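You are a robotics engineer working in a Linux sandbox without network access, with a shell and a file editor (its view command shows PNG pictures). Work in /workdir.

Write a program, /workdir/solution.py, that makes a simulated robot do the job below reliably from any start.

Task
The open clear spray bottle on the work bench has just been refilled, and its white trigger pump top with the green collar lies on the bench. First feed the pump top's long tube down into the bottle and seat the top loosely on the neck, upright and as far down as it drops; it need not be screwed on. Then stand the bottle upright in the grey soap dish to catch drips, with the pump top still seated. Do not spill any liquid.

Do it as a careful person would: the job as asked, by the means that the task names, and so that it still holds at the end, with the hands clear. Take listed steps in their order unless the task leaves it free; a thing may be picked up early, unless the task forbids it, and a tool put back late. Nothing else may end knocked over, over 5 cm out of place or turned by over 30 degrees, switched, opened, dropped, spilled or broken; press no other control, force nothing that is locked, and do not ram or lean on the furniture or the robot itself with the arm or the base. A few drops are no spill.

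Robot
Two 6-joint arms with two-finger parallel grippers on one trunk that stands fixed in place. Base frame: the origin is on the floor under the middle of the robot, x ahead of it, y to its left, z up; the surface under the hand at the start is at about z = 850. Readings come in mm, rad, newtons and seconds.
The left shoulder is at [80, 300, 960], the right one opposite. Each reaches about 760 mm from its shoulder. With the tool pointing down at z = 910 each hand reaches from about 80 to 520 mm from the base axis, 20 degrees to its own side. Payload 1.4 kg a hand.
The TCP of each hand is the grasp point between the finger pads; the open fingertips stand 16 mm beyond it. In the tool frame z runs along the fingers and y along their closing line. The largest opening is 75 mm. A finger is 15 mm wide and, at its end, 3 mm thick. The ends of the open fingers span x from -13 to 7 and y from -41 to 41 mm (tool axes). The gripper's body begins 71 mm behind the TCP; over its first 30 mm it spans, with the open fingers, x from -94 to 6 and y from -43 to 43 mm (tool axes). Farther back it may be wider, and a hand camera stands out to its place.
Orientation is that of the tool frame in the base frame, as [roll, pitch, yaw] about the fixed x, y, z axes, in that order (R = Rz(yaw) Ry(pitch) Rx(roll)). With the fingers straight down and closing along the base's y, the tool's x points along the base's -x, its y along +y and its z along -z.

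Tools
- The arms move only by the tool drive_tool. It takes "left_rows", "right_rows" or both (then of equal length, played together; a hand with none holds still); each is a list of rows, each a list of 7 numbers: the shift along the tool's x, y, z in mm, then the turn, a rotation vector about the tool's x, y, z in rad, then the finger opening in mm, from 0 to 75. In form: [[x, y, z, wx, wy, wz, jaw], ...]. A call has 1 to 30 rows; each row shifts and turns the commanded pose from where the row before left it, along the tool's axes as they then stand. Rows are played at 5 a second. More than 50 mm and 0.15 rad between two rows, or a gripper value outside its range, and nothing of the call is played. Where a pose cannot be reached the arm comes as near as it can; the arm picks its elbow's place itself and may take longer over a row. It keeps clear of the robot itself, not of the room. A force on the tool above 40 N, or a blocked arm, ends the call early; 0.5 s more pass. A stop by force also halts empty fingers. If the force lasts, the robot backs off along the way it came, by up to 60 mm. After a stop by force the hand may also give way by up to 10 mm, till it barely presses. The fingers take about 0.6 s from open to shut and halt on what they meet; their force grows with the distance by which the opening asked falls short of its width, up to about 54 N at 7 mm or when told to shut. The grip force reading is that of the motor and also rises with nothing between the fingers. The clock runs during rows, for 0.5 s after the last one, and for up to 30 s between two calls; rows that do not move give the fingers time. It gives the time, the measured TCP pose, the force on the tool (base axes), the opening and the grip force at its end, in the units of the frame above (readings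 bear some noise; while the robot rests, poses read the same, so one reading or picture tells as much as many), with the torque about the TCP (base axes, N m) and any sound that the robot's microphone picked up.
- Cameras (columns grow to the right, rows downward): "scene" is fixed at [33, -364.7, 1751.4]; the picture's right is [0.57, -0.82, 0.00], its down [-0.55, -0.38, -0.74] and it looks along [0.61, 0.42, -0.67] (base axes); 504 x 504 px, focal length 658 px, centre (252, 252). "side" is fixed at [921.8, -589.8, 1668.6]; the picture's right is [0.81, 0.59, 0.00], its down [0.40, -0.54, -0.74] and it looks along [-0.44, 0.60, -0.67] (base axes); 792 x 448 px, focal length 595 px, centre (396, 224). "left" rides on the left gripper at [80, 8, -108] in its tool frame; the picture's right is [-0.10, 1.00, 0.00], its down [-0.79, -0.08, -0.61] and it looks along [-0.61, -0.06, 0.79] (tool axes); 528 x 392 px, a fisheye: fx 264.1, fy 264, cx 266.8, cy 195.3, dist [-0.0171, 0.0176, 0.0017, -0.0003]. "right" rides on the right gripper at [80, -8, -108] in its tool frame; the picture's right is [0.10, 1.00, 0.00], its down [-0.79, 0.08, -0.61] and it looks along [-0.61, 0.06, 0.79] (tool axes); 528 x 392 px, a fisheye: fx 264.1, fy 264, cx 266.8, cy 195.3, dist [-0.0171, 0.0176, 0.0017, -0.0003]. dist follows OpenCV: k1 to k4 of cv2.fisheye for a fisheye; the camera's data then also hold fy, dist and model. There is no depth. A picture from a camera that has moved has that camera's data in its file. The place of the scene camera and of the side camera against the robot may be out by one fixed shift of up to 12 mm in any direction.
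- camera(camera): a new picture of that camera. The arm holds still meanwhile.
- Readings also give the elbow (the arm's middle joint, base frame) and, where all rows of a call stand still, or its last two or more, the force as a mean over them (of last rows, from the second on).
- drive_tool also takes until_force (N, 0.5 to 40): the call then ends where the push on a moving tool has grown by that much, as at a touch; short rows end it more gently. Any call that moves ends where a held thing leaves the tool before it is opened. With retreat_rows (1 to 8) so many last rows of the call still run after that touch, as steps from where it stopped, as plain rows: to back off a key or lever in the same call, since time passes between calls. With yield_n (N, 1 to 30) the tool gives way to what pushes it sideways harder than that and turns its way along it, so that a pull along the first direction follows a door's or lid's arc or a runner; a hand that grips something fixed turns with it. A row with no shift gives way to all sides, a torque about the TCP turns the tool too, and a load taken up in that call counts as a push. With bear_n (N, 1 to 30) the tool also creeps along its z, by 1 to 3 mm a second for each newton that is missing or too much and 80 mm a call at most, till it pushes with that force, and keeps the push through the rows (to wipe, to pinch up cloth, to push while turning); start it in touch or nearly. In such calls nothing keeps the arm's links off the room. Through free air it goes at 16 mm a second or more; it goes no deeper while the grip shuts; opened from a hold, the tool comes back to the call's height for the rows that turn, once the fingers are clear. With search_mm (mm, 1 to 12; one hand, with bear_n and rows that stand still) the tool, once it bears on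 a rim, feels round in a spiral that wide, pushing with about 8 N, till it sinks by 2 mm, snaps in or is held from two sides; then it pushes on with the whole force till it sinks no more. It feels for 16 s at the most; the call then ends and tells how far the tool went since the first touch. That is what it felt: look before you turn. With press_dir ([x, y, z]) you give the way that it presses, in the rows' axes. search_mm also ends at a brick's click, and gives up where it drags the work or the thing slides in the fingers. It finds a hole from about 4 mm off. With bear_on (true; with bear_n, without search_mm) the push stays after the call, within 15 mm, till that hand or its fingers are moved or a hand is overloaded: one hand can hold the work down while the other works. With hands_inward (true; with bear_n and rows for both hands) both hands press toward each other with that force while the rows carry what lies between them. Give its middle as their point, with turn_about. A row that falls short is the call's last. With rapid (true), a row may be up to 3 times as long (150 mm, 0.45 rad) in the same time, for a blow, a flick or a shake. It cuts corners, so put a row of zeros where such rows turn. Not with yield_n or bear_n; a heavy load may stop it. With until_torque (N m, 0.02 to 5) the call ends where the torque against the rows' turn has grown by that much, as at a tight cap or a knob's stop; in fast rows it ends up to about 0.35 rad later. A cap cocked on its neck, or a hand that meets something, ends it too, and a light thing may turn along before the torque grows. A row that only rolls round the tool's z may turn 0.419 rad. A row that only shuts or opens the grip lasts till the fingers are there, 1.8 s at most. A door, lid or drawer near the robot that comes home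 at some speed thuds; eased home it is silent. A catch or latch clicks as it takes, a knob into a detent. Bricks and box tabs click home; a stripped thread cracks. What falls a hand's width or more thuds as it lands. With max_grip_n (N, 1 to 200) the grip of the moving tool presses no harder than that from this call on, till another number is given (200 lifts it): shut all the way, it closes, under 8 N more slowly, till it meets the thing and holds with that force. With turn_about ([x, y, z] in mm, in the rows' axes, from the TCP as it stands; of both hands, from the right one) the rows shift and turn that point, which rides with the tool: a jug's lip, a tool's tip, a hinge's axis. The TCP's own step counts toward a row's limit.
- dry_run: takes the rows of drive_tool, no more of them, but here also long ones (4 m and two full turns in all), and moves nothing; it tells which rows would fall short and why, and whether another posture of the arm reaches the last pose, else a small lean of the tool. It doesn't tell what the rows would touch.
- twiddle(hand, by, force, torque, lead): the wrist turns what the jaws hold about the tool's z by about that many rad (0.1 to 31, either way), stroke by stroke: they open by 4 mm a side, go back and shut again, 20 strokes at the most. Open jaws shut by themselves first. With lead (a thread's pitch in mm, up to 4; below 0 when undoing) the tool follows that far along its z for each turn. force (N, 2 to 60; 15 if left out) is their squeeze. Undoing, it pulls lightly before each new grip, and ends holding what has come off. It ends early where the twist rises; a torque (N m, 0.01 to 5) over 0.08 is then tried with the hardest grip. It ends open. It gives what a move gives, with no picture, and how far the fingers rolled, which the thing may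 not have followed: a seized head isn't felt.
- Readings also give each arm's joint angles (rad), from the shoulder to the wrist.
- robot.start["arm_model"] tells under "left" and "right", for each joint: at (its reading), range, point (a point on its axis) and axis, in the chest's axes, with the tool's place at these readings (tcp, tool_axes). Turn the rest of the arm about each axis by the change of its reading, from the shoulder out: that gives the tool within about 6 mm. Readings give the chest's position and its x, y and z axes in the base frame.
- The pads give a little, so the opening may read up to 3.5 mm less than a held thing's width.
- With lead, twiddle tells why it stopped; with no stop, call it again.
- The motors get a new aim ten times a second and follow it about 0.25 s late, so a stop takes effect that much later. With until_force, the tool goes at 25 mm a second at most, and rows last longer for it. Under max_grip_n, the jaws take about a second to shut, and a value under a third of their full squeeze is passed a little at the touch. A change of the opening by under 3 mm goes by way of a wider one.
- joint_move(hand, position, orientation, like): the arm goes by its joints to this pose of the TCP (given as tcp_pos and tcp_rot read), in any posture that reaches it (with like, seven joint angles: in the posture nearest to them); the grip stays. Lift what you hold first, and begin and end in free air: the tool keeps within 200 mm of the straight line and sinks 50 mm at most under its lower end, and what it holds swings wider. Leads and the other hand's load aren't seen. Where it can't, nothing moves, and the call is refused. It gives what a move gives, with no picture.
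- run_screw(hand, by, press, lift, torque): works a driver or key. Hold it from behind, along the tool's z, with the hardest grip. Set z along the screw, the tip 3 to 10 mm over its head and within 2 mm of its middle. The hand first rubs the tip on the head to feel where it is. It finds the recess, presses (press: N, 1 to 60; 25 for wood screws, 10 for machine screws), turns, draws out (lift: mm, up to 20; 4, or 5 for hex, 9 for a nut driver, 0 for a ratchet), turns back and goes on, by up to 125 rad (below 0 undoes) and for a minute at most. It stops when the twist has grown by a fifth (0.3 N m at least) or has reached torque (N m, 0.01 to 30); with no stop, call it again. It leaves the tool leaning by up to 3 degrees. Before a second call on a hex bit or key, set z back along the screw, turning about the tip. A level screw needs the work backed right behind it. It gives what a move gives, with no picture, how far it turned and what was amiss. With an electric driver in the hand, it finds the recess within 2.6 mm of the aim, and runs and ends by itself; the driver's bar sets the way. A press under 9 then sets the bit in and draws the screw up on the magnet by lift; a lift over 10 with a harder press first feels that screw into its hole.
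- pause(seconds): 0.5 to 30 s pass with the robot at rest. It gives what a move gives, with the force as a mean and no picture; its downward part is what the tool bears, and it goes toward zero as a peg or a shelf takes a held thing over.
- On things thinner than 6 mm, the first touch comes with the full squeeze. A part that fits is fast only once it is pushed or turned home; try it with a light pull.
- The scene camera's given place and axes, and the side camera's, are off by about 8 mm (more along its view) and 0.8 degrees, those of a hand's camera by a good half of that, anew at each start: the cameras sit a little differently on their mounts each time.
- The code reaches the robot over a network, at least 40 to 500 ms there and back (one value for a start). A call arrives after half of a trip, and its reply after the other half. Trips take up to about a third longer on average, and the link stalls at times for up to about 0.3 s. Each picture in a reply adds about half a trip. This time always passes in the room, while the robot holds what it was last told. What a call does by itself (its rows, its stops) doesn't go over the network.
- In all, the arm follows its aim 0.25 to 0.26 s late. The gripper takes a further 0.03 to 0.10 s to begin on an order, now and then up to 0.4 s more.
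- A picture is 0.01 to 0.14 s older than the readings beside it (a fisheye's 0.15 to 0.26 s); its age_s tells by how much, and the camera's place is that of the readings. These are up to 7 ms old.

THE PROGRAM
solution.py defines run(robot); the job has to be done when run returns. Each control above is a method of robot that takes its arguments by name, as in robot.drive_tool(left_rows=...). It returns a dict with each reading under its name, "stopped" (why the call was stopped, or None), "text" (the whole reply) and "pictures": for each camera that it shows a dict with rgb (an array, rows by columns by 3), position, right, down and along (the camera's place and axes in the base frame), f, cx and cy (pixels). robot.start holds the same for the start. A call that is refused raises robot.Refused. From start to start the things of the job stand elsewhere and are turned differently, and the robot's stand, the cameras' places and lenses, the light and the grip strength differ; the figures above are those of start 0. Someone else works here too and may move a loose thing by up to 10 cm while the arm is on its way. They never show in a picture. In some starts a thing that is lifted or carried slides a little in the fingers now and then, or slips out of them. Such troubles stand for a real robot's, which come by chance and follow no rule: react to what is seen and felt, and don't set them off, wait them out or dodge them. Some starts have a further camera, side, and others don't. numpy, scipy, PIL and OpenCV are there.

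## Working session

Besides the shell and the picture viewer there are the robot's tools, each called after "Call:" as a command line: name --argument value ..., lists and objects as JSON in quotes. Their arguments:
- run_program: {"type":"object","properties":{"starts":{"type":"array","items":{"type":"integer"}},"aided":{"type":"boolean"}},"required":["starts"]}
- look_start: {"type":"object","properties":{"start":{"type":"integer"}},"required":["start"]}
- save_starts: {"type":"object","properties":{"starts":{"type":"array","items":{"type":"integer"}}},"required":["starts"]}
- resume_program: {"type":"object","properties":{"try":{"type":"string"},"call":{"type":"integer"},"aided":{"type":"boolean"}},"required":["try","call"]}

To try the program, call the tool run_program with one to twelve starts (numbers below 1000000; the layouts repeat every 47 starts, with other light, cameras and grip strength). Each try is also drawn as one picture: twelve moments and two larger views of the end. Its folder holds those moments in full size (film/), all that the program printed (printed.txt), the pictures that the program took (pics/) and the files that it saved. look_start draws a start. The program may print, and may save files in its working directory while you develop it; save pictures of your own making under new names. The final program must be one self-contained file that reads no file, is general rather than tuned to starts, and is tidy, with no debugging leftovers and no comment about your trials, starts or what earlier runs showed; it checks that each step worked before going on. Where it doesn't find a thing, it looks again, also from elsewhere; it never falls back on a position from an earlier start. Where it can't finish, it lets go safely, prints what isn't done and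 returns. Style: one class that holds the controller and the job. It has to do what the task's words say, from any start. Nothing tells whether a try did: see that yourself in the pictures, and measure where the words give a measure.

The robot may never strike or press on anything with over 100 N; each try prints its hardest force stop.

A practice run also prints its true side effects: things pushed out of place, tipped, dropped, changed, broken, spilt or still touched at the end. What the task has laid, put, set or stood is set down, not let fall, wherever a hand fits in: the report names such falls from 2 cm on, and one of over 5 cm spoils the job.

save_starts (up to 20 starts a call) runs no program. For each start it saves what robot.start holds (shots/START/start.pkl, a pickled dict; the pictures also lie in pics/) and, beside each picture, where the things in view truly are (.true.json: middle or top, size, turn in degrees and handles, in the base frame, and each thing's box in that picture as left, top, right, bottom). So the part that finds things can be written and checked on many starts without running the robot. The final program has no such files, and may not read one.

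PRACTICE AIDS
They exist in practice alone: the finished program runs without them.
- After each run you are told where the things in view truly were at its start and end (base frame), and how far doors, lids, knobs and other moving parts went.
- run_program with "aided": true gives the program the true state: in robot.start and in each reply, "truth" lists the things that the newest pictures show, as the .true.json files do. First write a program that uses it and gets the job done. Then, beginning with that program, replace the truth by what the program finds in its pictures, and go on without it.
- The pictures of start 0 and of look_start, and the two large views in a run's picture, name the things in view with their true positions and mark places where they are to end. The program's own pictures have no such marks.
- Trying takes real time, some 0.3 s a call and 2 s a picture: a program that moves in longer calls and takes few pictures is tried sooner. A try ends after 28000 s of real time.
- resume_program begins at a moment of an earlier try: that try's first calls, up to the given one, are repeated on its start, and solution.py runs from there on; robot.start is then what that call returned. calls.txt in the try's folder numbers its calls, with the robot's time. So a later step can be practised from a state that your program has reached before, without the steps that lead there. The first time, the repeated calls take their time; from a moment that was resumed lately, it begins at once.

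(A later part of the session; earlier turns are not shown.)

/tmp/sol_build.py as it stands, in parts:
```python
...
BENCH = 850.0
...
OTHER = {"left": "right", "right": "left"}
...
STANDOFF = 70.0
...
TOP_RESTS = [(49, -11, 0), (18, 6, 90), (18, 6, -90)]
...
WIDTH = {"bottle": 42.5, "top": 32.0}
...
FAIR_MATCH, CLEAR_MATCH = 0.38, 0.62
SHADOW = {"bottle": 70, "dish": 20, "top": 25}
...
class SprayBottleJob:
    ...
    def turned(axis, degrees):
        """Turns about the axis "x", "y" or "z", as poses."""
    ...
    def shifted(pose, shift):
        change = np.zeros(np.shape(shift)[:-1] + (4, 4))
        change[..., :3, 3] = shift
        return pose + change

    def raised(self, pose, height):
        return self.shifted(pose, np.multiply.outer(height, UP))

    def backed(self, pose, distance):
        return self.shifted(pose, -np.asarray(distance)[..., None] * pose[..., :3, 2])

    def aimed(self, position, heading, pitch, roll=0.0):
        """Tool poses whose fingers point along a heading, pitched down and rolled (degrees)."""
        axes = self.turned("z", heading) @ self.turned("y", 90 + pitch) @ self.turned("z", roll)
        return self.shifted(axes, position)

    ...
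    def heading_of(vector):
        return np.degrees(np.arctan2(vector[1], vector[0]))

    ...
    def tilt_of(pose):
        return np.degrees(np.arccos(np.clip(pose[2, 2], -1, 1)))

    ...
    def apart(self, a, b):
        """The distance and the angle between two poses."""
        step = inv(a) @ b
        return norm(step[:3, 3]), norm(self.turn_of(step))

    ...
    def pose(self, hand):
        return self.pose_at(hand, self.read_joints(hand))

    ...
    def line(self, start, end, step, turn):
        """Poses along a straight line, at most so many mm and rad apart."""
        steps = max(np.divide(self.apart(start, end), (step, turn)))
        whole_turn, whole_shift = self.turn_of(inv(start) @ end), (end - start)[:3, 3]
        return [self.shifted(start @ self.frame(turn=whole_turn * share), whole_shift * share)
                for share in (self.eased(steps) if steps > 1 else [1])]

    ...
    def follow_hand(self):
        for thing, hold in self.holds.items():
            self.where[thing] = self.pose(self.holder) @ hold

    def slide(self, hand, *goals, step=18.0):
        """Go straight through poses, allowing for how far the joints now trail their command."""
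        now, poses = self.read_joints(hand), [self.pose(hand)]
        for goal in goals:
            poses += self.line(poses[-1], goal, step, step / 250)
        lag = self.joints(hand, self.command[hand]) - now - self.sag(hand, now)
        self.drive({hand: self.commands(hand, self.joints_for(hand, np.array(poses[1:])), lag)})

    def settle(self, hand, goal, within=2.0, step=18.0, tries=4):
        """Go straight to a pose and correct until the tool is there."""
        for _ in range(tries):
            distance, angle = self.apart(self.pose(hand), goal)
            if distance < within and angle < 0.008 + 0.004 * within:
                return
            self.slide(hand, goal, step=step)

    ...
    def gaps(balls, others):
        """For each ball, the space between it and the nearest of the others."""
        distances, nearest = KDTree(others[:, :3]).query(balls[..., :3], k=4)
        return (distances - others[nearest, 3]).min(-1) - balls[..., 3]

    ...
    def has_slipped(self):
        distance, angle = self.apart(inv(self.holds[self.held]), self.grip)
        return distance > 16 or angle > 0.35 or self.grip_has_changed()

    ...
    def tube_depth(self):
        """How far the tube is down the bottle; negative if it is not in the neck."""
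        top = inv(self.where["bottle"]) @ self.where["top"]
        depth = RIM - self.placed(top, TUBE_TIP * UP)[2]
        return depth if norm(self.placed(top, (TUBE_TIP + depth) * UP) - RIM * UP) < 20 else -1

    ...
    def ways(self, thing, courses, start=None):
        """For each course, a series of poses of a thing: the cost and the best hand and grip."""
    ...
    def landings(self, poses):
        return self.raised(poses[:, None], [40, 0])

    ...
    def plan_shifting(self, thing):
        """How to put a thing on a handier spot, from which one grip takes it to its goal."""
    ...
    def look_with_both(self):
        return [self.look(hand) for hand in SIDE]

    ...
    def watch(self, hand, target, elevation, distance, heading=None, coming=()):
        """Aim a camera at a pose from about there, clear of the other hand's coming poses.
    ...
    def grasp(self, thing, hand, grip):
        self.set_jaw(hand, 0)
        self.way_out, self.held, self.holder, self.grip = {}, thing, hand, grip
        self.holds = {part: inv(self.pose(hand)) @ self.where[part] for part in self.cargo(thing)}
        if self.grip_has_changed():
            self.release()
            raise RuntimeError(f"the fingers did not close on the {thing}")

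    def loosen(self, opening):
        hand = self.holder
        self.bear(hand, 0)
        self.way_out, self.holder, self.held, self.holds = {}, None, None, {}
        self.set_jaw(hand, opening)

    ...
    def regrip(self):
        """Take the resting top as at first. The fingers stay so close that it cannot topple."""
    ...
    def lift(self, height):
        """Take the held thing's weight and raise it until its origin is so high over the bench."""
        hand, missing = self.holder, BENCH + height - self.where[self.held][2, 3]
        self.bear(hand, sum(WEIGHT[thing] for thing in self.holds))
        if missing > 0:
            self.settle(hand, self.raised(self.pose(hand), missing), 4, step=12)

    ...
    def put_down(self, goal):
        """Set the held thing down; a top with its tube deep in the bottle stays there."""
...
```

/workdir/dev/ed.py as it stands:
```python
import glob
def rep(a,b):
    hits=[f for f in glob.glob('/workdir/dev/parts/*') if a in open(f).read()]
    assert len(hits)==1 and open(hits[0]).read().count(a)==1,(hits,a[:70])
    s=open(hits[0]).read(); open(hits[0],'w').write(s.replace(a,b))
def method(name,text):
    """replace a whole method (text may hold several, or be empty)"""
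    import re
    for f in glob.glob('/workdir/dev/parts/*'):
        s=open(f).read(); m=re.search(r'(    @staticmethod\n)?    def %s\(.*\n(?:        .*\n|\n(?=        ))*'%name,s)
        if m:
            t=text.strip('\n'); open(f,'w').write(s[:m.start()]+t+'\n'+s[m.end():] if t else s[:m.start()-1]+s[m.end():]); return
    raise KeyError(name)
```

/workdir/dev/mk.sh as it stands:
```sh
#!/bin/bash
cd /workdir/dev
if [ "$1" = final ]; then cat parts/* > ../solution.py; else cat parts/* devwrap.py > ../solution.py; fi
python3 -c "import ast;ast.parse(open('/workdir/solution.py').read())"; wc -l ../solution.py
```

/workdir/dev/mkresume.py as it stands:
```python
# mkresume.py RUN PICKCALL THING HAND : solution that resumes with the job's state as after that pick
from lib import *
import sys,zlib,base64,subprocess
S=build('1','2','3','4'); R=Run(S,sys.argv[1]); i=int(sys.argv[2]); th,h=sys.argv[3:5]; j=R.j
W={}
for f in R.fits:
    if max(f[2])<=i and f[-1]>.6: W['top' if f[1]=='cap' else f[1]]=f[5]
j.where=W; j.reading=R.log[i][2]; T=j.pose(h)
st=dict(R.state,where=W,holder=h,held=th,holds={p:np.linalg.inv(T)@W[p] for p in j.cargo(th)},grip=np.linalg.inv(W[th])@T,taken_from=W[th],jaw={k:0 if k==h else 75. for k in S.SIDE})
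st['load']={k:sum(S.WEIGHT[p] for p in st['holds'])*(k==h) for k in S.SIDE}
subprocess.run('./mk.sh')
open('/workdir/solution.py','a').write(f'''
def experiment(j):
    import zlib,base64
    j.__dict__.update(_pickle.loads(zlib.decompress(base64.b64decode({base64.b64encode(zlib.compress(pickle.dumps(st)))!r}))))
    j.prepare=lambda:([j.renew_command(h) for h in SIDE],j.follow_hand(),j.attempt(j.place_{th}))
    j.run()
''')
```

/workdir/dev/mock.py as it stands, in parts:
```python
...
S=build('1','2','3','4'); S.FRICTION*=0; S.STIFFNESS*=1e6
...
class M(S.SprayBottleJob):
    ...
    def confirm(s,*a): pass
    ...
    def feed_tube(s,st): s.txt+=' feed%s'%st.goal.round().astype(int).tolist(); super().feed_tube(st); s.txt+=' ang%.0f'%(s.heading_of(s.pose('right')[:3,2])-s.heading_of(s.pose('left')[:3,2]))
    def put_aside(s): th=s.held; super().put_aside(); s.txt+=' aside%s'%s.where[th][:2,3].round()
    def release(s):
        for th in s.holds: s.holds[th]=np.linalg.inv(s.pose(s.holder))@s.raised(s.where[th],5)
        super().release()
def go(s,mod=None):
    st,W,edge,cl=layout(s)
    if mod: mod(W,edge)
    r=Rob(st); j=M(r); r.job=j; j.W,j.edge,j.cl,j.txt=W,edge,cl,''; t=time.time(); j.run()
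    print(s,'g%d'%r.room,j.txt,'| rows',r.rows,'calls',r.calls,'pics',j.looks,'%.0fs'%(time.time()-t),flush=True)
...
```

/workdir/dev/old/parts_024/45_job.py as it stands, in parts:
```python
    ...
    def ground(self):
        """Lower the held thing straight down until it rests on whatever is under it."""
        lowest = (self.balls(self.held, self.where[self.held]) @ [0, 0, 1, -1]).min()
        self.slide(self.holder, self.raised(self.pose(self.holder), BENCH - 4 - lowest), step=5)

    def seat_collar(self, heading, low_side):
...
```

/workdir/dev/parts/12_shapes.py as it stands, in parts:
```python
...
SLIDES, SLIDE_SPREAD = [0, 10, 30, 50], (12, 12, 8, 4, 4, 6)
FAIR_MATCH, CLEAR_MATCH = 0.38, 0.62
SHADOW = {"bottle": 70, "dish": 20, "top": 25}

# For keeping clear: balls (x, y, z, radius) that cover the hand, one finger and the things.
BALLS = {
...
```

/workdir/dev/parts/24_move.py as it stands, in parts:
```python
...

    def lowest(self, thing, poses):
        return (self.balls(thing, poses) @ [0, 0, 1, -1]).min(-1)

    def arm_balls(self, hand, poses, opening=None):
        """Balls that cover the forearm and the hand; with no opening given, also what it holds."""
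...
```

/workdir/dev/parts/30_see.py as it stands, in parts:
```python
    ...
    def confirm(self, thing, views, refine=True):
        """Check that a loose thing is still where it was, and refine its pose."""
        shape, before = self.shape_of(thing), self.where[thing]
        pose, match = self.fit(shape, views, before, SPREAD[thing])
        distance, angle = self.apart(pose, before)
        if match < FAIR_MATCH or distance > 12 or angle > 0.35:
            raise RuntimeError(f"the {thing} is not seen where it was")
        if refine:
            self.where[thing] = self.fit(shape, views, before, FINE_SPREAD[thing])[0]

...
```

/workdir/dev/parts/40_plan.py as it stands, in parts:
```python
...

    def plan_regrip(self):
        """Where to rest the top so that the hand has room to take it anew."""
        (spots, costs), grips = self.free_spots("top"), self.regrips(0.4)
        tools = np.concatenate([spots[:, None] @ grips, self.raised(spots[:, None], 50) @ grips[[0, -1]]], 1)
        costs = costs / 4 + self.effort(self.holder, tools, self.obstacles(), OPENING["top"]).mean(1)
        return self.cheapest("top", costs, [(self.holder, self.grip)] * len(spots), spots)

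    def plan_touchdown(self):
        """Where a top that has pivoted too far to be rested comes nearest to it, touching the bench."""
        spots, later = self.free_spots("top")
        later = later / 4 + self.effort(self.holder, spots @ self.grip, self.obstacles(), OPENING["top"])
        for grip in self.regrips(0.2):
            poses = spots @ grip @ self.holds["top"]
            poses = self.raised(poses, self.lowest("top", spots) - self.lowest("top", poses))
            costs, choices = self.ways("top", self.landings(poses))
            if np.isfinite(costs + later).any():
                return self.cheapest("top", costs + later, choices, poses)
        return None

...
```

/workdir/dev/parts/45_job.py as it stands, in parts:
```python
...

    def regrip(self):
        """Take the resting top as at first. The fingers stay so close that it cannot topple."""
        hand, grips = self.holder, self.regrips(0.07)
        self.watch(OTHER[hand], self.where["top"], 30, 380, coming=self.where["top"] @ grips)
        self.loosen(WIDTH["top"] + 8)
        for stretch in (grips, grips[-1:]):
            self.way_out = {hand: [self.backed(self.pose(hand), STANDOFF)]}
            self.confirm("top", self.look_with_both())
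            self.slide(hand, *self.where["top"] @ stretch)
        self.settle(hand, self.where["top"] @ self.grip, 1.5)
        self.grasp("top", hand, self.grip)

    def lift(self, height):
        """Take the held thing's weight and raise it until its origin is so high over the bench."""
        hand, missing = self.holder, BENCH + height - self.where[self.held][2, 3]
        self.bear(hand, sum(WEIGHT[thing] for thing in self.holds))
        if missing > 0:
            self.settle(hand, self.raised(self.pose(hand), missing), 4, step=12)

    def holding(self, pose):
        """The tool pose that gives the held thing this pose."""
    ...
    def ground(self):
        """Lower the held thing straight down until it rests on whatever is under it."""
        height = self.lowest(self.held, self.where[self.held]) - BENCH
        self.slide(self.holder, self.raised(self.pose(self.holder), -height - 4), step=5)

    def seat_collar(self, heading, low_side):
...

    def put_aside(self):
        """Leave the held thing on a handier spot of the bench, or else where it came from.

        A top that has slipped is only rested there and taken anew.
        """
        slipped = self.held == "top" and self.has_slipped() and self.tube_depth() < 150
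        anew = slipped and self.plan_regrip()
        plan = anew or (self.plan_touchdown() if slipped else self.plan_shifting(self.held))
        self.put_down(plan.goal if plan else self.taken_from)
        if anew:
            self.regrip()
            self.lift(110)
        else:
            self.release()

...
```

Call:
resume_program --try "025_start28" --call 151 --aided true

```text
start 28: the program ran to its end; ended at 281 s after 17 calls; force stops 0; side effects: spray bench/cap is still touched; picture: runs/026_start28/film.png
truly, at the start (base frame, mm): spray head middle [471.0, -55.0, 883.0], turned -91.0 degrees; spray bottle middle [694.0, 3.0, 969.0], turned 140.0 degrees; soap dish middle [574.0, 189.0, 862.0], turned 55.0 degrees; spray nozzle middle [470.0, -182.0, 859.0], turned to 90.0 degrees (shut 0.0, open 90.0); trigger middle [470.0, -148.0, 868.0], turned to -0.0 degrees (shut 0.0, open 19.0); left bench drawer middle [621.0, 407.0, 712.0], slid to 0.0 (shut 0.0, open 340.0); measuring jug middle [713.0, -370.0, 922.0], turned -120.0 degrees; middle bench drawer middle [621.0, -120.0, 712.0], slid to 0.0 (shut 0.0, open 340.0); scouring sponge middle [750.0, 450.0, 865.0]; bottle brush middle [597.0, -700.0, 882.0], turned -88.0 degrees; right bench drawer middle [621.0, -647.0, 712.0], slid to 0.0 (shut 0.0, open 340.0)
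truly, at the end (base frame, mm): spray head middle [423.0, -33.0, 879.0], turned -6.0 degrees; spray bottle middle [596.0, -2.0, 969.0], turned 138.0 degrees; soap dish middle [574.0, 189.0, 862.0], turned 55.0 degrees; spray nozzle middle [478.0, -149.0, 860.0], turned to 90.0 degrees (shut 0.0, open 90.0); trigger middle [462.0, -118.0, 867.0], turned to -0.0 degrees (shut 0.0, open 19.0); middle bench drawer middle [621.0, -120.0, 712.0], slid to 0.0 (shut 0.0, open 340.0); measuring jug middle [713.0, -370.0, 922.0], turned -120.0 degrees; plastic tumbler middle [892.0, -230.0, 896.0], turned -90.0 degrees
truly, parts that move: spray nozzle turns from 0 (shut) to 90 (open) degrees: 90 at the start, 90 to 90 on the way, 90 at the end; trigger turns from 0 (shut) to 19 (open) degrees: -0 at the start, -0 to -0 on the way, -0 at the end; left bench drawer slides from 0 (shut) to 340 (open) mm: 0 at the start, 0 to 0 on the way, 0 at the end; middle bench drawer slides from 0 (shut) to 340 (open) mm: 0 at the start, 0 to 0 on the way, 0 at the end; right bench drawer slides from 0 (shut) to 340 (open) mm: 0 at the start, 0 to 0 on the way, 0 at the end
259.6 [0, 0, 0] 32.2 17.3 (array([ 499.1, -207.3,  898.1]), array([  2.5, -19. , -98.2]), array([ -3.1,  -3.6, -10.4]))
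260.9 [0, 0, 0] 40.0 0.1 (array([ 491.9, -187.7,  898.1]), array([  4.4, -18.3, -98.2]), array([  7.9,  -3.6, -29. ]))
262.1 [0, 0, 0] 40.0 0.1 (array([ 491.2, -184.2,  898.1]), array([  4. , -18.4, -98.2]), array([ 10.8,  -3.3, -32.6]))
263.2 [0, 0, 0] 40.0 0.1 (array([ 490.9, -182.5,  898.1]), array([  4. , -18.4, -98.2]), array([ 11.8,  -3. , -34. ]))
264.4 [0, 0, 0] 40.0 0.0 (array([ 490.6, -181.2,  898.1]), array([  4. , -18.4, -98.2]), array([ 12.6,  -3. , -35.1]))
267.3 [0, 0, 0] 40.0 0.1 (array([ 490.6, -178.7,  898.1]), array([  4. , -18.4, -98.2]), array([ 14.1,  -2.4, -37. ]))
268.4 [0, 0, -10] 40.2 0.1 (array([ 480.1, -152.4,  897.7]), array([  9.1, -17.9, -98. ]), array([ 29.7,  -2.1, -50.9]))
269.5 [0, 0, -10] 40.0 0.1 (array([ 476.3, -139.5,  899.9]), array([  7. , -13.2, -98.9]), array([ 38.7,  -2.4, -53.4]))
270.6 [0, 0, -10] 40.0 0.2 (array([ 472.2, -126.5,  902. ]), array([  5.6,  -8.9, -99.4]), array([ 46.3,  -2.1, -56.2]))
271.8 [0, 0, -10] 40.0 0.1 (array([ 469.4, -115.5,  902.3]), array([  3.6,  -8.8, -99.5]), array([ 49.7,  -1.1, -56.6]))
273.0 [0, 0, -10] 40.0 0.1 (array([ 468.2, -111.5,  902.3]), array([  3.1,  -8.9, -99.6]), array([ 49.4,  -0.8, -49.5]))
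274.1 [0, 0, -10] 40.0 0.0 (array([ 454.2, -105.4,  897. ]), array([ 27.2, -11.2, -95.6]), array([ 57.2, -12. , -46.8]))
275.3 [0, 0, -10] 40.0 0.1 (array([ 454.9, -104.6,  897.1]), array([ 25.9, -12. , -95.8]), array([ 58. , -11.9, -38.7]))
276.6 [0, 0, 0] 45.1 0.1 (array([ 453.6, -105.2,  896.9]), array([ 28.7, -11. , -95.2]), array([ 57.8, -13.2, -38.6]))
277.8 [0, 0, 0] 50.1 0.1 (array([ 451.7, -105.5,  896.6]), array([ 32. ,  -9.8, -94.2]), array([ 57.9, -15.1, -38.9]))
279.1 [0, 0, 0] 60.0 0.0 (array([ 449.1, -106.7,  895.7]), array([ 37.9,  -8. , -92.2]), array([ 58.2, -18. , -38.4]))
280.5 [0, 0, 0] 75.0 0.1 (array([ 444.8, -108. ,  894.3]), array([ 46. ,  -4.4, -88.7]), array([ 59. , -22.6, -38.1]))
```

```bash
cd /workdir/dev; cat > /tmp/e.py <<'E'
from ed import *
method('plan_regrip','')
method('regrips','')
method('plan_touchdown','''    def touchdown(self):
        """A pose in which a pivoted top touches the bench as it did at rest, and is nearly level."""
        hold, rest = self.holds["top"], self.taken_from
        poses = rest @ inv([inv(self.grip)] + self.line(inv(self.grip), hold, 20, 0.1)) @ hold
        balls = self.balls("top", poses)
        lowest = (balls[0, :, 2] - balls[0, :, 3]).argmin()
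        poses = self.shifted(poses, (self.balls("top", rest) - balls)[:, lowest, :3])
        tips = np.array([self.apart(pose, rest)[1] for pose in poses])
        return poses[(self.ways("top", self.landings(poses))[0] + 300 * tips**2).argmin()]
''')
rep('''    def lowest(self, thing, poses):
        return (self.balls(thing, poses) @ [0, 0, 1, -1]).min(-1)

''','')
rep('''        height = self.lowest(self.held, self.where[self.held]) - BENCH
        self.slide(self.holder, self.raised(self.pose(self.holder), -height - 4), step=5)
''','''        lowest = (self.balls(self.held, self.where[self.held]) @ [0, 0, 1, -1]).min()
        self.slide(self.holder, self.raised(self.pose(self.holder), BENCH - 4 - lowest), step=5)
''')
method('regrip','''    def regrip(self):
        """Turn a slipped top back against the bench, since its tube may be caught at the camera.

        Then take it anew, with the fingers so close that it cannot topple.
        """
        hand, tool = self.holder, self.taken_from @ self.grip
        self.put_down(self.touchdown())
        self.watch(OTHER[hand], self.taken_from, 30, 380, coming=[tool])
        for press in (6, 14, 22):
            self.slide(hand, self.raised(tool, -press), step=7)
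            self.holds["top"] = inv(self.grip)
            self.check_hold(self.look_with_both())
            if self.tilt_of(inv(self.taken_from) @ self.where["top"]) < 6:
                break
        self.loosen(WIDTH["top"] + 8)
        self.way_out = {hand: [self.backed(tool, STANDOFF)]}
        self.confirm("top", self.look_with_both())
        self.settle(hand, self.where["top"] @ self.grip, 1.5)
        self.grasp("top", hand, self.grip)
''')
method('put_aside','''    def put_aside(self):
        """Leave the held thing on a handier spot of the bench, or else where it came from.

        A top that has slipped is only taken anew.
        """
        if self.held == "top" and self.has_slipped() and self.tube_depth() < 150:
            self.regrip()
            self.lift(110)
        else:
            plan = self.plan_shifting(self.held)
            self.put_down(plan.goal if plan else self.taken_from)
            self.release()
''')
rep('''        if match < FAIR_MATCH or distance > 12 or angle > 0.35:''','''        if match < FAIR_MATCH or distance > STRAY[thing] or angle > 0.35:''')
rep('''FAIR_MATCH, CLEAR_MATCH = 0.38, 0.62
SHADOW''','''FAIR_MATCH, CLEAR_MATCH = 0.38, 0.62
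# How far off an unmoved thing may seem, and how far round it colours are not taken for clutter.
STRAY = {"bottle": 12, "dish": 24, "top": 12}
SHADOW''')
E
PYTHONPATH=. python3 /tmp/e.py; cat > mock2.py <<'E'
import mock,sys,warnings
from mock import *
warnings.simplefilter('ignore')
J=S.SprayBottleJob
mode=sys.argv[1]; L=[int(a) for a in sys.argv[2:]] or [n for n in range(47) if n not in (4,15,30,44)]
if mode=='pivot':
    class P(M):
        def check_hold(s,*a):
            if s.held=='top':
                s.holds['top']=s.turned('y',(47-(90-s.tilt_of(s.holds['top'])))*(1 if s.holds['top'][0,2]<0 else -.5))@s.holds['top']; s.follow_hand()
                T=s.touchdown(); print('%d:%.0f/%.0f'%(s.n,np.degrees(s.apart(T,s.taken_from)[1]),s.ways('top',s.landings(T[None]))[0][0]),end=' '); raise KeyboardInterrupt
    mock.M=P
    for s in L:
        P.n=s
        try: go(s)
        except KeyboardInterrupt: pass
if mode=='side':
    for s in L:
        def mod(W,edge):
            r=np.random.default_rng(s); T=W['top']; h,p,ro=S.TOP_RESTS[1+s%2]
            for _ in range(99):
                X=J.aimed(J,[T[0,3]+r.uniform(-40,40),T[1,3]+r.uniform(-30,60),850+h],-90+r.uniform(-35,35),p,ro)
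                b=J.balls('top',X)
                if b[:,0].min()>edge and J.gaps(b,np.vstack([J.balls(k,W[k]) for k in('bottle','dish')])).min()>0: break
            W['top']=X; print('  side',ro,X[:2,3].round(),'%.0f'%J.heading_of(X[:3,2]),end=' ')
        go(s,mod)
E
python3 mock2.py pivot; python3 mkresume.py 025_start28 139 top right
```

```text
0:14/13 1:43/14 2:43/14 3:38/21 5:38/13 6:39/19 7:29/15 8:33/17 9:59/15 10:51/16 11:23/15 12:52/17 13:23/16 14:30/22 16:13/21 17:24/15 18:55/17 19:43/15 20:29/19 21:39/14 22:29/18 23:39/20 24:34/14 25:18/15 26:24/17 27:21/21 28:38/23 29:29/22 31:29/18 32:38/24 33:29/15 34:42/23 35:55/16 36:29/21 37:30/16 38:29/13 39:54/15 40:25/20 41:34/15 42:24/21 43:29/21 45:8/10 46:51/15 1556 ../solution.py
```

```bash
cd /workdir/dev; wc -l parts/*; cat parts/10_head.py parts/12_shapes.py
```

```text
   50 parts/10_head.py
   81 parts/12_shapes.py
  162 parts/20_arm.py
  180 parts/24_move.py
  134 parts/28_cal.py
  318 parts/30_see.py
  154 parts/40_plan.py
  394 parts/45_job.py
    4 parts/49_run.py
 1477 total
"""Seat a trigger pump top on its spray bottle, then stand the bottle in the soap dish.

Poses are 4 x 4 matrices in the base frame, in mm. A "read" pose is what the motors
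report; all other poses are true ones, corrected by a calibration from the hand cameras.
A "hold" is the pose of a thing in the tool frame.
"""
from collections import namedtuple
from functools import cache

import cv2
import numpy as np
from numpy.linalg import inv, norm
from scipy import ndimage
from scipy.spatial import KDTree
from scipy.spatial.distance import cdist
from scipy.spatial.transform import Rotation

BENCH = 850.0
UP = np.array([0.0, 0.0, 1.0])
SIDE = {"left": 1.0, "right": -1.0}
OTHER = {"left": "right", "right": "left"}

# The arm: links from the shoulder to the wrist's motor, the wrist in the tool frame, and for each
# joint the range that is used, its stiffness (N m per rad) and how far friction makes it trail.
LINKS = np.array([264.0, 252.3, 74.0, 65.0])
WRIST = np.array([-44.0, 0.0, -166.4])
JOINT_LOW = np.array([-1.4, -0.65, 0.2, -1.29, -1.53, -2.06])
JOINT_HIGH = np.array([1.4, 2.05, 2.6, 1.77, 1.53, 2.06])
STIFFNESS = np.array([80.0, 80.0, 80.0, 10.0, 10.0, 10.0])
FRICTION = np.radians([0.2, 0.5, 0.4, 0.4, 0.35, 0.3])
FINGERTIPS = np.array([[6.2, -39.2, 16.0], [6.2, 39.2, 16.0]])
OPEN = 75.0
GRIP_FORCE = 18.0
LONG_LEAD = 38.0
STANDOFF = 70.0
HOVER = 30.0
CARRY_HEIGHTS = np.array([15.0, 42.0, 70.0, 110.0, 160.0])
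Plan = namedtuple("Plan", "thing hand grip goal cost")

# Places of the right camera, mirrored for the left: position, heading, pitch and roll.
CALIBRATION_LOOKS = [
    ((220, -440, 1100), 20, 42, 0), ((200, -430, 1250), 5, 40, -40),
    ((170, -300, 1270), 20, 34, 0), ((250, -250, 1300), 15, 25, 50),
    ((260, -170, 1200), 25, 45, 40), ((230, -130, 1080), -15, 35, 0),
    ((220, -220, 1130), 10, 35, -50)]
SURVEY_LOOKS = [
    ((240, -135, 1170), 0, 58, 0), ((210, -260, 1050), 12, 42, 0), ((210, -410, 1160), 22, 54, 0)]
FURTHER_LOOKS = [
    ((230, -320, 1200), -22, 56, 0), ((200, -150, 1120), 0, 76, 0),
    ((320, -180, 1290), 10, 54, 0), ((200, -400, 1120), 10, 74, 0)]

# Heights on the bottle, in the dish and on the pump top, whose origin is the middle of its
# collar, with the nozzle toward +x. SEATED is that origin's height on the bottle.
WAIST, RIM, SEATED = 171.0, 238.0, 233.0
DISH_FLOOR = 9.0
COLLAR_EDGE, TUBE_TIP = -11.5, -217.0
FULL_DEPTH = RIM - SEATED - TUBE_TIP
# How the top rests on its nozzle and on either side: height, pitch and roll.
TOP_RESTS = [(49, -11, 0), (18, 6, 90), (18, 6, -90)]
WEIGHT = {"bottle": 2.6, "top": 0.3}
WIDTH = {"bottle": 42.5, "top": 32.0}
OPENING = {"bottle": OPEN, "top": 56.0}

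# Each part is a stack of rings: height, half length, half width, squareness, shift along x.
# The head and the nozzle are stacked along x and shifted along z instead.
RINGS = {
    "body": [(0, 33.6, 19.6, 3, 0), (5, 36.3, 20.5, 3.2, 0), (40, 42.8, 21.5, 3.4, 0),
             (80, 47.2, 23.5, 3.3, 0), (110, 45.8, 26, 2.8, 0), (130, 42.8, 25.4, 2.7, 0),
             (145, 34.8, 23.6, 2.4, 0), (160, 22.3, 21.3, 2, 0)],
    "waist": [(160, 21.6, 21.6, 2, 0), (182, 22.2, 22.2, 2, 0), (194, 21.6, 21.6, 2, 0),
              (201, 20.2, 20.2, 2, 0), (207, 17.6, 17.6, 2, 0), (211, 14.4, 14.4, 2, 0)],
    "neck": [(216, 13.7, 13.7, 2, 0), (236, 14.1, 14.1, 2, 0)],
    "dish": [(0.5, 46, 28.5, 4, 0), (8, 53, 35.6, 4.3, 0), (22.3, 61, 44, 4.5, 0)],
    "collar": [(-10.7, 16.9, 16.9, 2, 0), (10, 16.7, 16.7, 2, 0), (12, 15.6, 15.6, 2, 0)],
    "tube": [(-217, 2.4, 2.4, 2, 6), (-170, 2.4, 2.4, 2, 2.4), (-110, 2.2, 2.2, 2, 0),
             (-28, 2, 2, 2, 0)],
    "head": [(-39.5, 5, 6, 2.5, 31), (-32, 13.5, 9.5, 3, 37), (-21, 20, 12, 3, 38),
             (0, 23, 12.3, 3, 34), (15, 19, 12, 3, 35.6), (28, 14, 10.7, 3, 39),
             (44, 9.5, 10, 3, 41)],
    "nozzle": [(45, 8.5, 8.5, 3, 41), (54, 7.7, 7.7, 3, 41), (57, 4.3, 4.3, 2.5, 41)]}
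CLOSED_ENDS = {"body": (1, 0), "waist": (0, 0), "neck": (0, 0), "tube": (1, 0)}
# The shapes that are fitted to pictures, and what each part counts toward a match.
SHAPES = {"bottle": {"body": 1, "waist": 0.5, "neck": 0.3}, "dish": {"dish": 1},
          "top": {"collar": 1, "tube": 1, "head": 0.2, "nozzle": 0.2},
          "cap": {"collar": 1, "head": 0.3, "nozzle": 0.3}}
GREEN_PARTS = ["collar", "nozzle"]
# The round stretches of bottle and top: a map, the span of its values, the heights and the rings.
ROUND = {"bottle": ("tint", (-0.03, 0.08), range(185, 236), RINGS["waist"] + RINGS["neck"]),
         "top": ("green", (0, 0.06), range(-16, -3), RINGS["collar"])}

# For a first search: points of each thing, the map that they are looked up in, and a weight.
CIRCLE = np.array([(np.cos(a), np.sin(a), 0) for a in np.arange(8) * np.pi / 4])
PROBES = {
    "bottle": [(np.outer([135, 160, 180, 200, 215], UP), "bluish", 1),
               (CIRCLE * 22 + 15 * UP, "blue", 1)],
    "dish": [(CIRCLE * 35 + 15 * UP, "bluish", 1.2), (CIRCLE * 35 + 15 * UP, "blue", -0.7),
             (CIRCLE * 90 + 15 * UP, "bluish", -1)],
    "top": [(np.vstack([np.eye(3), -np.eye(3)]) * 10, "greenish", 1)],
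    "tube": [(np.outer(np.arange(-205, -30, 15), UP), "thin", 1)],
    "head": [([(52, 0, 41)], "spot", 1), ([(-28, 0, 38), (20, 0, 42), (36, 0, 40)], "pale", 1)]}

# The doubt about a pose that is searched for, refined or held: mm along the base's axes and
# degrees about its own. A held thing may also have pivoted (degrees) or slid down (mm).
SPREAD = {"bottle": (10, 10, 4, 0.5, 0.5, 15), "dish": (10, 10, 1, 0, 0, 15),
          "top": (5, 5, 5, 4, 4, 12)}
FINE_SPREAD = {"bottle": (4, 4, 1, 0.1, 0.1, 2), "dish": (4, 4, 0.4, 0, 0, 5),
               "top": (2, 2, 2, 1, 1, 1.5)}
HOLD_SPREAD = {"bottle": (3, 3, 5, 2, 2, 2), "top": (4, 4, 4, 2, 4, 4), "cap": (3, 3, 3, 0.3, 1, 2)}
PIVOTS = [0, 12, -12, 25, -25, 40, -40, 55, -55, 70, -70, 85, -85]
SLIDES, SLIDE_SPREAD = [0, 10, 30, 50], (12, 12, 8, 4, 4, 6)
FAIR_MATCH, CLEAR_MATCH = 0.38, 0.62
# How far off an unmoved thing may seem, and how far round it colours are not taken for clutter.
STRAY = {"bottle": 12, "dish": 24, "top": 12}
SHADOW = {"bottle": 70, "dish": 20, "top": 25}

# For keeping clear: balls (x, y, z, radius) that cover the hand, one finger and the things.
BALLS = {
    "hand": [(x, y, -88, 26) for x in (-18, -70) for y in (-20, 20)]
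    + [(-44, 0, -128, 33), (10, 0, -113, 12), (40, 0, -113, 12), (77, 0, -111, 20)],
    "finger": [(-1, 2, 8, 8), (-8, 4, -10, 13), (-10, 7, -34, 16), (-34, 6, -34, 13),
               (-12, 11, -58, 18), (-45, 10, -56, 18), (-80, 6, -66, 15)],
    "bottle": [(x, 0, z, 28) for x in (-22, 22) for z in (28, 60, 92, 124)]
    + [(0, 0, 160, 25), (0, 0, 190, 24), (0, 0, 223, 17)],
    "dish": [(x, y, 0, 26) for x in (-40, 0, 40) for y in (-22, 22)],
    "top": [(0, 0, 0, 19), (-19, 0, 38, 21), (14, 0, 38, 19), (45, 0, 41, 13), (34, 0, 10, 8),
            (41, 0, -14, 8)] + [(0, 0, z, 5) for z in range(-214, -20, 20)]}
# The forearm's balls: their centres as blends of the arm's points, and their radii.
FOREARM = np.vstack([np.linspace((1, 0, 0, 0), (0, 1, 0, 0), 6), (0, 0, 1, 0), (0, 0, 0, 1)])
FOREARM_RADII = [60, 56, 50, 45, 42, 45, 42, 42]
```

```bash
cd /workdir/dev; cat parts/45_job.py parts/49_run.py
```

```text
    # ----------------------------------------------------------- looking round

    def tour(self, looks):
        """Both hands go through these looks and take a picture at each."""
        views = []
        for look in looks:
            goals = {hand: self.joints_for(hand, self.mirrored_look(hand, look)) for hand in SIDE}
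            self.drive({hand: self.commands(hand, self.arc(hand, self.read_joints(hand), goal, 47))
                        for hand, goal in goals.items()})
            views += self.look_with_both()
        return views

    def look_with_both(self):
        return [self.look(hand) for hand in SIDE]

    def park(self, hand):
        if hand != self.holder:
            self.jaw[hand] = OPEN
            self.travel(hand, self.mirrored_look(hand, SURVEY_LOOKS[-1]))

    def watch(self, hand, target, elevation, distance, heading=None, coming=()):
        """Aim a camera at a pose from about there, clear of the other hand's coming poses.

        After each setback it looks from another side.
        """
        if heading is None:
            heading = self.bearing(hand, target) - 15 * SIDE[hand]
        heading += (0, 30, -25)[self.setbacks % 3] * SIDE[hand]
        turn, rise, farther, nod = self.combinations(
            range(-80, 81, 10), range(-24, 17, 8), (1, 1.15, 1.35, 1.6, 2), (0, 8, -8))
        sight = self.aimed(target[:3, 3], heading + turn, elevation + rise)
        eyes = self.backed(sight, distance * farther)[:, :3, 3]
        poses = self.eye_pose(hand, eyes, heading + turn, elevation + rise + nod + 20)
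        coming = [self.pose(OTHER[hand]), *coming]
        other_arm = self.arm_balls(OTHER[hand], np.array([self.backed(coming[-1], STANDOFF), *coming]))
        costs = self.effort(hand, poses, np.vstack([self.obstacles(), *other_arm]) + [0, 0, 0, 20])
        costs += abs(turn) / 3 + abs(rise) + 50 * farther + abs(nod)
        beam = np.insert(np.linspace(self.backed(sight, 90)[:, :3, 3], eyes, 10), 3, 20, axis=-1)
        costs += 40 * (self.gaps(beam, np.vstack([self.obstacles(), other_arm[-1]])).min(0) < 0)
        if costs.min() < np.inf:
            self.travel(hand, poses[costs.argmin()])
        else:
            self.park(hand)

    def prepare(self):
        """Raise the hands, calibrate them and find the bench's edge."""
        self.drive({hand: self.line(pose, self.shifted(pose, (-40, 0, 100)), 40, 0.1)
                    for hand, pose in self.command.items()}, rest=0)
        views = self.tour(CALIBRATION_LOOKS + SURVEY_LOOKS)
        if self.calibrate(views) < 100:
            views = self.tour(FURTHER_LOOKS) + views
            self.calibrate(views)
        self.find_bench_edge(views)

    def locate_top(self, views):
        """Find the top on the bench, or else on the bottle."""
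        found = self.search("top", views, (self.bench_edge, -650, BENCH + 15), (900, 550, BENCH + 80))
        if not any(match > CLEAR_MATCH for _, match in found):
            seat = self.where["bottle"] @ self.frame(SEATED * UP)
            for hand in SIDE:
                self.watch(hand, seat, 8, 290)
            close = self.look_with_both()
            heading, height = self.combinations(range(0, 360, 45), (0, 16))
            for guess in self.raised(seat @ self.turned("z", heading), height):
                pose, match = self.fit("cap", close, guess, (4, 4, 6, 4, 4, 20))
                found.append((pose, match + 0.1))
        return self.note("top", found)

    def survey(self):
        """Find the bottle, the dish, the top and the clutter, if need be from further places."""
        views = []
        for looks in (SURVEY_LOOKS, FURTHER_LOOKS):
            for hand in SIDE:
                self.park(hand)
            views += self.tour(looks)
            if self.locate("bottle", views) and self.locate("dish", views) and self.locate_top(views):
                return self.map_clutter(views)
        raise RuntimeError("the bottle, the dish and the top are not all to be seen")

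    def relocate_bottle(self):
        """Find the bottle anew while the top is held: roughly with the free hand, then with both."""
        views, watcher = [], OTHER[self.holder]
        for hand, turn in ((watcher, -30), (watcher, 20), (self.holder, 10)):
            middle = self.raised(self.where["bottle"], 100)
            self.watch(hand, middle, 36, 380, self.bearing(hand, middle) + turn * SIDE[hand])
            views.append(self.look(hand))
            if len(views) > 1 and not self.locate("bottle", views):
                raise RuntimeError("the bottle is not to be seen")

    # ----------------------------------------------------------------- the job

    def opening_for(self, thing, hold):
        """Held from its side, the top leaves room for a finger only close to the collar."""
        return 43.0 if thing == "top" and abs(hold[1, 0]) > 0.7 else OPENING[thing]

    def pick(self, plan):
        """Close in on a thing, checking that it stays where it is, and grip it."""
        thing, hand, grip = plan[:3]
        standoff = self.backed(self.where[thing] @ grip, STANDOFF)
        middle = self.raised(self.where[thing], 110 * (thing == "bottle"))
        self.watch(OTHER[hand], middle, 30, 380, coming=[standoff, self.where[thing] @ grip])
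        self.jaw[hand] = self.opening_for(thing, inv(grip))
        self.travel(hand, standoff)
        self.way_out = {hand: [standoff]}
        for distance in (35, 0, 0):
            self.confirm(thing, self.look_with_both())
            self.settle(hand, self.backed(self.where[thing] @ grip, distance), 1.5, step=12)
        if self.apart(self.pose(hand), self.where[thing] @ grip)[0] > 6:
            raise RuntimeError(f"the fingers do not get round the {thing}")
        self.taken_from = self.where[thing]
        self.grasp(thing, hand, grip)

    def grasp(self, thing, hand, grip):
        self.set_jaw(hand, 0)
        self.way_out, self.held, self.holder, self.grip = {}, thing, hand, grip
        self.holds = {part: inv(self.pose(hand)) @ self.where[part] for part in self.cargo(thing)}
        if self.grip_has_changed():
            self.release()
            raise RuntimeError(f"the fingers did not close on the {thing}")

    def loosen(self, opening):
        hand = self.holder
        self.bear(hand, 0)
        self.way_out, self.holder, self.held, self.holds = {}, None, None, {}
        self.set_jaw(hand, opening)

    def release(self):
        """Open the holding hand and draw it back."""
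        hand = self.holder
        self.loosen(self.opening_for(self.held, self.holds[self.held]))
        self.slide(hand, self.backed(self.pose(hand), STANDOFF), step=14)

    def regrip(self):
        """Turn a slipped top back against the bench, since its tube may be caught at the camera.

        Then take it anew, with the fingers so close that it cannot topple.
        """
        hand, tool = self.holder, self.taken_from @ self.grip
        self.put_down(self.touchdown())
        self.watch(OTHER[hand], self.taken_from, 30, 380, coming=[tool])
        for press in (6, 14, 22):
            self.slide(hand, self.raised(tool, -press), step=7)
            self.holds["top"] = inv(self.grip)
            self.check_hold(self.look_with_both())
            if self.tilt_of(inv(self.taken_from) @ self.where["top"]) < 6:
                break
        self.loosen(WIDTH["top"] + 8)
        self.way_out = {hand: [self.backed(tool, STANDOFF)]}
        self.confirm("top", self.look_with_both())
        self.settle(hand, self.where["top"] @ self.grip, 1.5)
        self.grasp("top", hand, self.grip)

    def lift(self, height):
        """Take the held thing's weight and raise it until its origin is so high over the bench."""
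        hand, missing = self.holder, BENCH + height - self.where[self.held][2, 3]
        self.bear(hand, sum(WEIGHT[thing] for thing in self.holds))
        if missing > 0:
            self.settle(hand, self.raised(self.pose(hand), missing), 4, step=12)

    def holding(self, pose):
        """The tool pose that gives the held thing this pose."""
        return pose @ inv(self.holds[self.held])

    def lower(self, goal):
        """Set the held thing down; returns whether it came down all the way."""
        hand = self.holder
        self.settle(hand, self.holding(self.raised(goal, 16)), step=10)
        self.way_out = {hand: [self.raised(self.pose(hand), 10)]}
        self.slide(hand, self.holding(self.raised(goal, -5)), step=5)
        if self.where[self.held][2, 3] > goal[2, 3] + 8:
            self.check_hold(self.look_with_both())
        return self.where[self.held][2, 3] < goal[2, 3] + 8

    def ground(self):
        """Lower the held thing straight down until it rests on whatever is under it."""
        lowest = (self.balls(self.held, self.where[self.held]) @ [0, 0, 1, -1]).min()
        self.slide(self.holder, self.raised(self.pose(self.holder), BENCH - 4 - lowest), step=5)

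    def seat_collar(self, heading, low_side):
        """Hook the tilted collar over the rim on one side, slide it on and right it."""
        hand = self.holder

        def tool_at(aside, height, tilt):
            edge = (self.turned("z", low_side) @ self.frame((aside, 0, height))
                    @ self.turned("y", tilt) @ self.turned("z", heading - low_side))
            rim = self.placed(self.where["bottle"], RIM * UP)
            return self.holding(self.shifted(edge, rim) @ self.frame(-COLLAR_EDGE * UP))

        for _ in range(3):
            self.settle(hand, tool_at(4, 9, 7), 1.5, step=6)
            if norm(self.sight_neck()) < 1.2:
                break
        self.slide(hand, tool_at(4, -3, 7), step=3)
        self.slide(hand, tool_at(-6, -6, 7), step=1.5)
        self.slide(hand, tool_at(-1, -12, 2), tool_at(0, -22, 0), step=3)

    def seat_top(self, heading):
        """Try to seat the collar from either end of the bottle's long axis, along which it tips least."""
        hand, watcher = self.holder, OTHER[self.holder]
        along = heading + (self.heading_of(self.where["bottle"][:3, 0]) - heading + 90) % 180 - 90
        for _ in range(3):
            self.watch(watcher, self.raised(self.where["bottle"], RIM), -12, 220,
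                       self.heading_of(self.pose(hand)[:3, 2]) - 80 * SIDE[watcher],
                       [self.raised(self.pose(hand), self.tube_depth() - FULL_DEPTH)])
            self.check_hold(self.look_with_both())
            for low_side in (along, along + 180):
                self.seat_collar(heading, low_side)
                if self.top_is_seated():
                    return
                self.lift(RIM - COLLAR_EDGE + 10)
            self.setbacks += 1

    def feed_tube(self, plan):
        """Lead the tube down through the neck while the other hand watches."""
        hand, watcher = self.holder, OTHER[self.holder]

        def tool_at(depth):
            return self.holding(self.feeding(*plan.goal, depth))

        def advance_to(depth):
            depths = np.append(np.arange(max(self.tube_depth(), -HOVER) + 12, depth - 3, 12), depth)
            self.way_out = {hand: tool_at(np.linspace(depths[0] - 12, -HOVER, 15))}
            self.slide(hand, *tool_at(depths))
            if self.apart(self.pose(hand), tool_at(depth))[0] > 12:
                raise RuntimeError("the tube does not go down")
            self.settle(hand, tool_at(depth))

        self.park(watcher)
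        self.travel(hand, tool_at(-HOVER))
        self.watch(watcher, self.raised(self.where["bottle"], RIM), 14, 340,
                   coming=tool_at([80, FULL_DEPTH, -HOVER]))
        for depth in (-15, -8, 25, 90, 180):
            views = self.look_with_both()
            self.confirm("bottle", [view for view in views if view["hand"] == watcher], depth == -15)
            self.check_hold(views)
            turn = self.tilt_of(inv(self.holds["top"]) @ inv(plan.grip))
            if turn > 6 and np.isinf(self.ways("top", self.feeding(*plan.goal, [[depth, 210]]))[0]):
                raise RuntimeError("the top has turned too far in the fingers")
            if depth <= 25:
                self.settle(hand, tool_at(min(depth, -8)), 1.2)
            elif self.tube_depth() < 0:
                raise RuntimeError("the tube is not in the neck")
            if depth > 0:
                advance_to(depth)

    def place_top(self):
        """Put the held top on the bottle, or lay it down handier if this grip does not allow that."""
        self.lift(110)
        self.check_hold(self.look_with_both())
        plan = self.plan_feeding()
        if not plan:
            return self.put_aside()
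        if self.tube_depth() < 150:
            self.feed_tube(plan)
        self.seat_top(plan.goal[0])
        return self.release()

    def low_way(self, goal):
        """Poses that bring the held bottle over a goal, just high enough to pass what is there."""
        start = self.where["bottle"]
        way = np.array([start] + self.line(start, goal, 16, 0.06))
        way = self.raised(way[:, None], BENCH + CARRY_HEIGHTS - way[:, None, 2, 3])
        room, _ = self.clearance(self.holder, self.holding(self.raised(way, -15)), self.obstacles())
        if not (room > 0).any(1).all():
            raise RuntimeError("the bottle has no clear way")
        return way[np.arange(len(way)), ndimage.maximum_filter1d((room > 0).argmax(1), 5)]

    def carry_bottle(self, goal, to_dish=False):
        """Bring the held bottle over a goal, with checks at each stage; returns the last pictures."""
        hand, way = self.holder, self.low_way(goal)
        self.watch(OTHER[hand], self.raised(goal, 60), 32, 360, coming=self.holding(way))
        for stage in np.split(way, 1 + np.flatnonzero(abs(np.diff(way[:, 2, 3])) > 1)) + [way[-1:]]:
            self.lift(stage[0, 2, 3] - BENCH)
            if self.where["bottle"][2, 3] < stage[0, 2, 3] - 13:
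                raise RuntimeError("the bottle does not come up")
            views = self.look_with_both()
            self.check_hold(views)
            if to_dish and any(map(self.shows_dish, views)):
                self.confirm("dish", views)
            for stretch in np.array_split(stage, len(stage) // 4 + 1):
                self.slide(hand, *self.holding(stretch))
                if self.grip_has_changed():
                    self.check_hold(self.look_with_both())
        return views

    def place_bottle(self):
        """Stand the held bottle in the dish, or on a handier spot if it is not ready for that."""
        plan = self.top_is_seated() and self.plan_into_dish()
        if not plan:
            return self.put_aside()
        in_dish = inv(self.where["dish"]) @ plan.goal
        self.confirm("dish", self.carry_bottle(plan.goal, to_dish=True))
        goal = self.where["dish"] @ in_dish
        self.settle(self.holder, self.holding(self.raised(goal, 28)), 3)
        if not self.lower(goal):
            raise RuntimeError("the bottle does not come down in the dish")
        return self.release()

    def put_aside(self):
        """Leave the held thing on a handier spot of the bench, or else where it came from.

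        A top that has slipped is only taken anew.
        """
        if self.held == "top" and self.has_slipped() and self.tube_depth() < 150:
            self.regrip()
            self.lift(110)
        else:
            plan = self.plan_shifting(self.held)
            self.put_down(plan.goal if plan else self.taken_from)
            self.release()

    def put_down(self, goal):
        """Set the held thing down; a top with its tube deep in the bottle stays there."""
        if self.held == "bottle":
            self.carry_bottle(goal)
            self.lower(goal)
        elif self.tube_depth() < 150:
            self.park(OTHER[self.holder])
            self.lift(RIM - TUBE_TIP + HOVER if self.tube_depth() > 0 else 110)
            self.travel(self.holder, self.holding(self.raised(goal, 50)))
            self.lower(goal)

    def bottle_is_in_dish(self):
        bottle = inv(self.where["dish"]) @ self.where["bottle"]
        return (norm(bottle[:2, 3]) < 18 and bottle[2, 3] < DISH_FLOOR + 8
                and self.tilt_of(bottle) < 4)

    def advance(self):
        """Move one thing. Returns True if a survey shows that nothing is left to do."""
        if self.held == "top" and self.tube_depth() < 0:
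            self.relocate_bottle()
        elif not self.held:
            self.survey()
            if self.top_is_seated() and self.bottle_is_in_dish():
                return True
            plan = self.plan_next()
            if not plan:
                raise RuntimeError("neither hand can take what is needed next")
            self.pick(plan)
        if self.held == "top":
            self.place_top()
        else:
            self.place_bottle()
        return False

    def recover(self, give_up_hold):
        """After a failed step, let go of what is lost or rests safely, or else back out."""
        if self.held and (self.gap(self.holder) < 15 or self.held == "top" and self.tube_depth() > 195):
            self.release()
        if self.bottle_has_sunk():
            self.ground()
            self.release()
        way_out, self.way_out = self.way_out, {}
        for hand, poses in way_out.items():
            self.slide(hand, *poses)
        if self.held == "bottle":
            self.put_down(self.taken_from)
            self.release()
        elif self.held and give_up_hold:
            self.put_aside()

    def attempt(self, step, *arguments):
        """A step's result, or None after telling why it failed."""
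        try:
            return step(*arguments)
        except (RuntimeError, self.robot.Refused) as trouble:
            print(f"{step.__name__}: {trouble}")
            return None

    def work(self):
        """Go on until the job is seen to be done, or until it keeps failing."""
        self.prepare()
        failures = 0
        for _ in range(16):
            done = self.attempt(self.advance)
            if done:
                return True
            failures = failures + 1 if done is None else 0
            if failures:
                self.setbacks += 1
                self.attempt(self.recover, failures >= 2)
            if failures >= 5:
                break
        return False

    def run(self):
        if not self.attempt(self.work):
            print("Not done: the bottle is not seen standing in the dish with its top seated.")
        if self.held:
            self.attempt(self.ground)
            self.attempt(self.release)
        for hand in SIDE:
            self.attempt(self.park, hand)


def run(robot):
    SprayBottleJob(robot).run()
```

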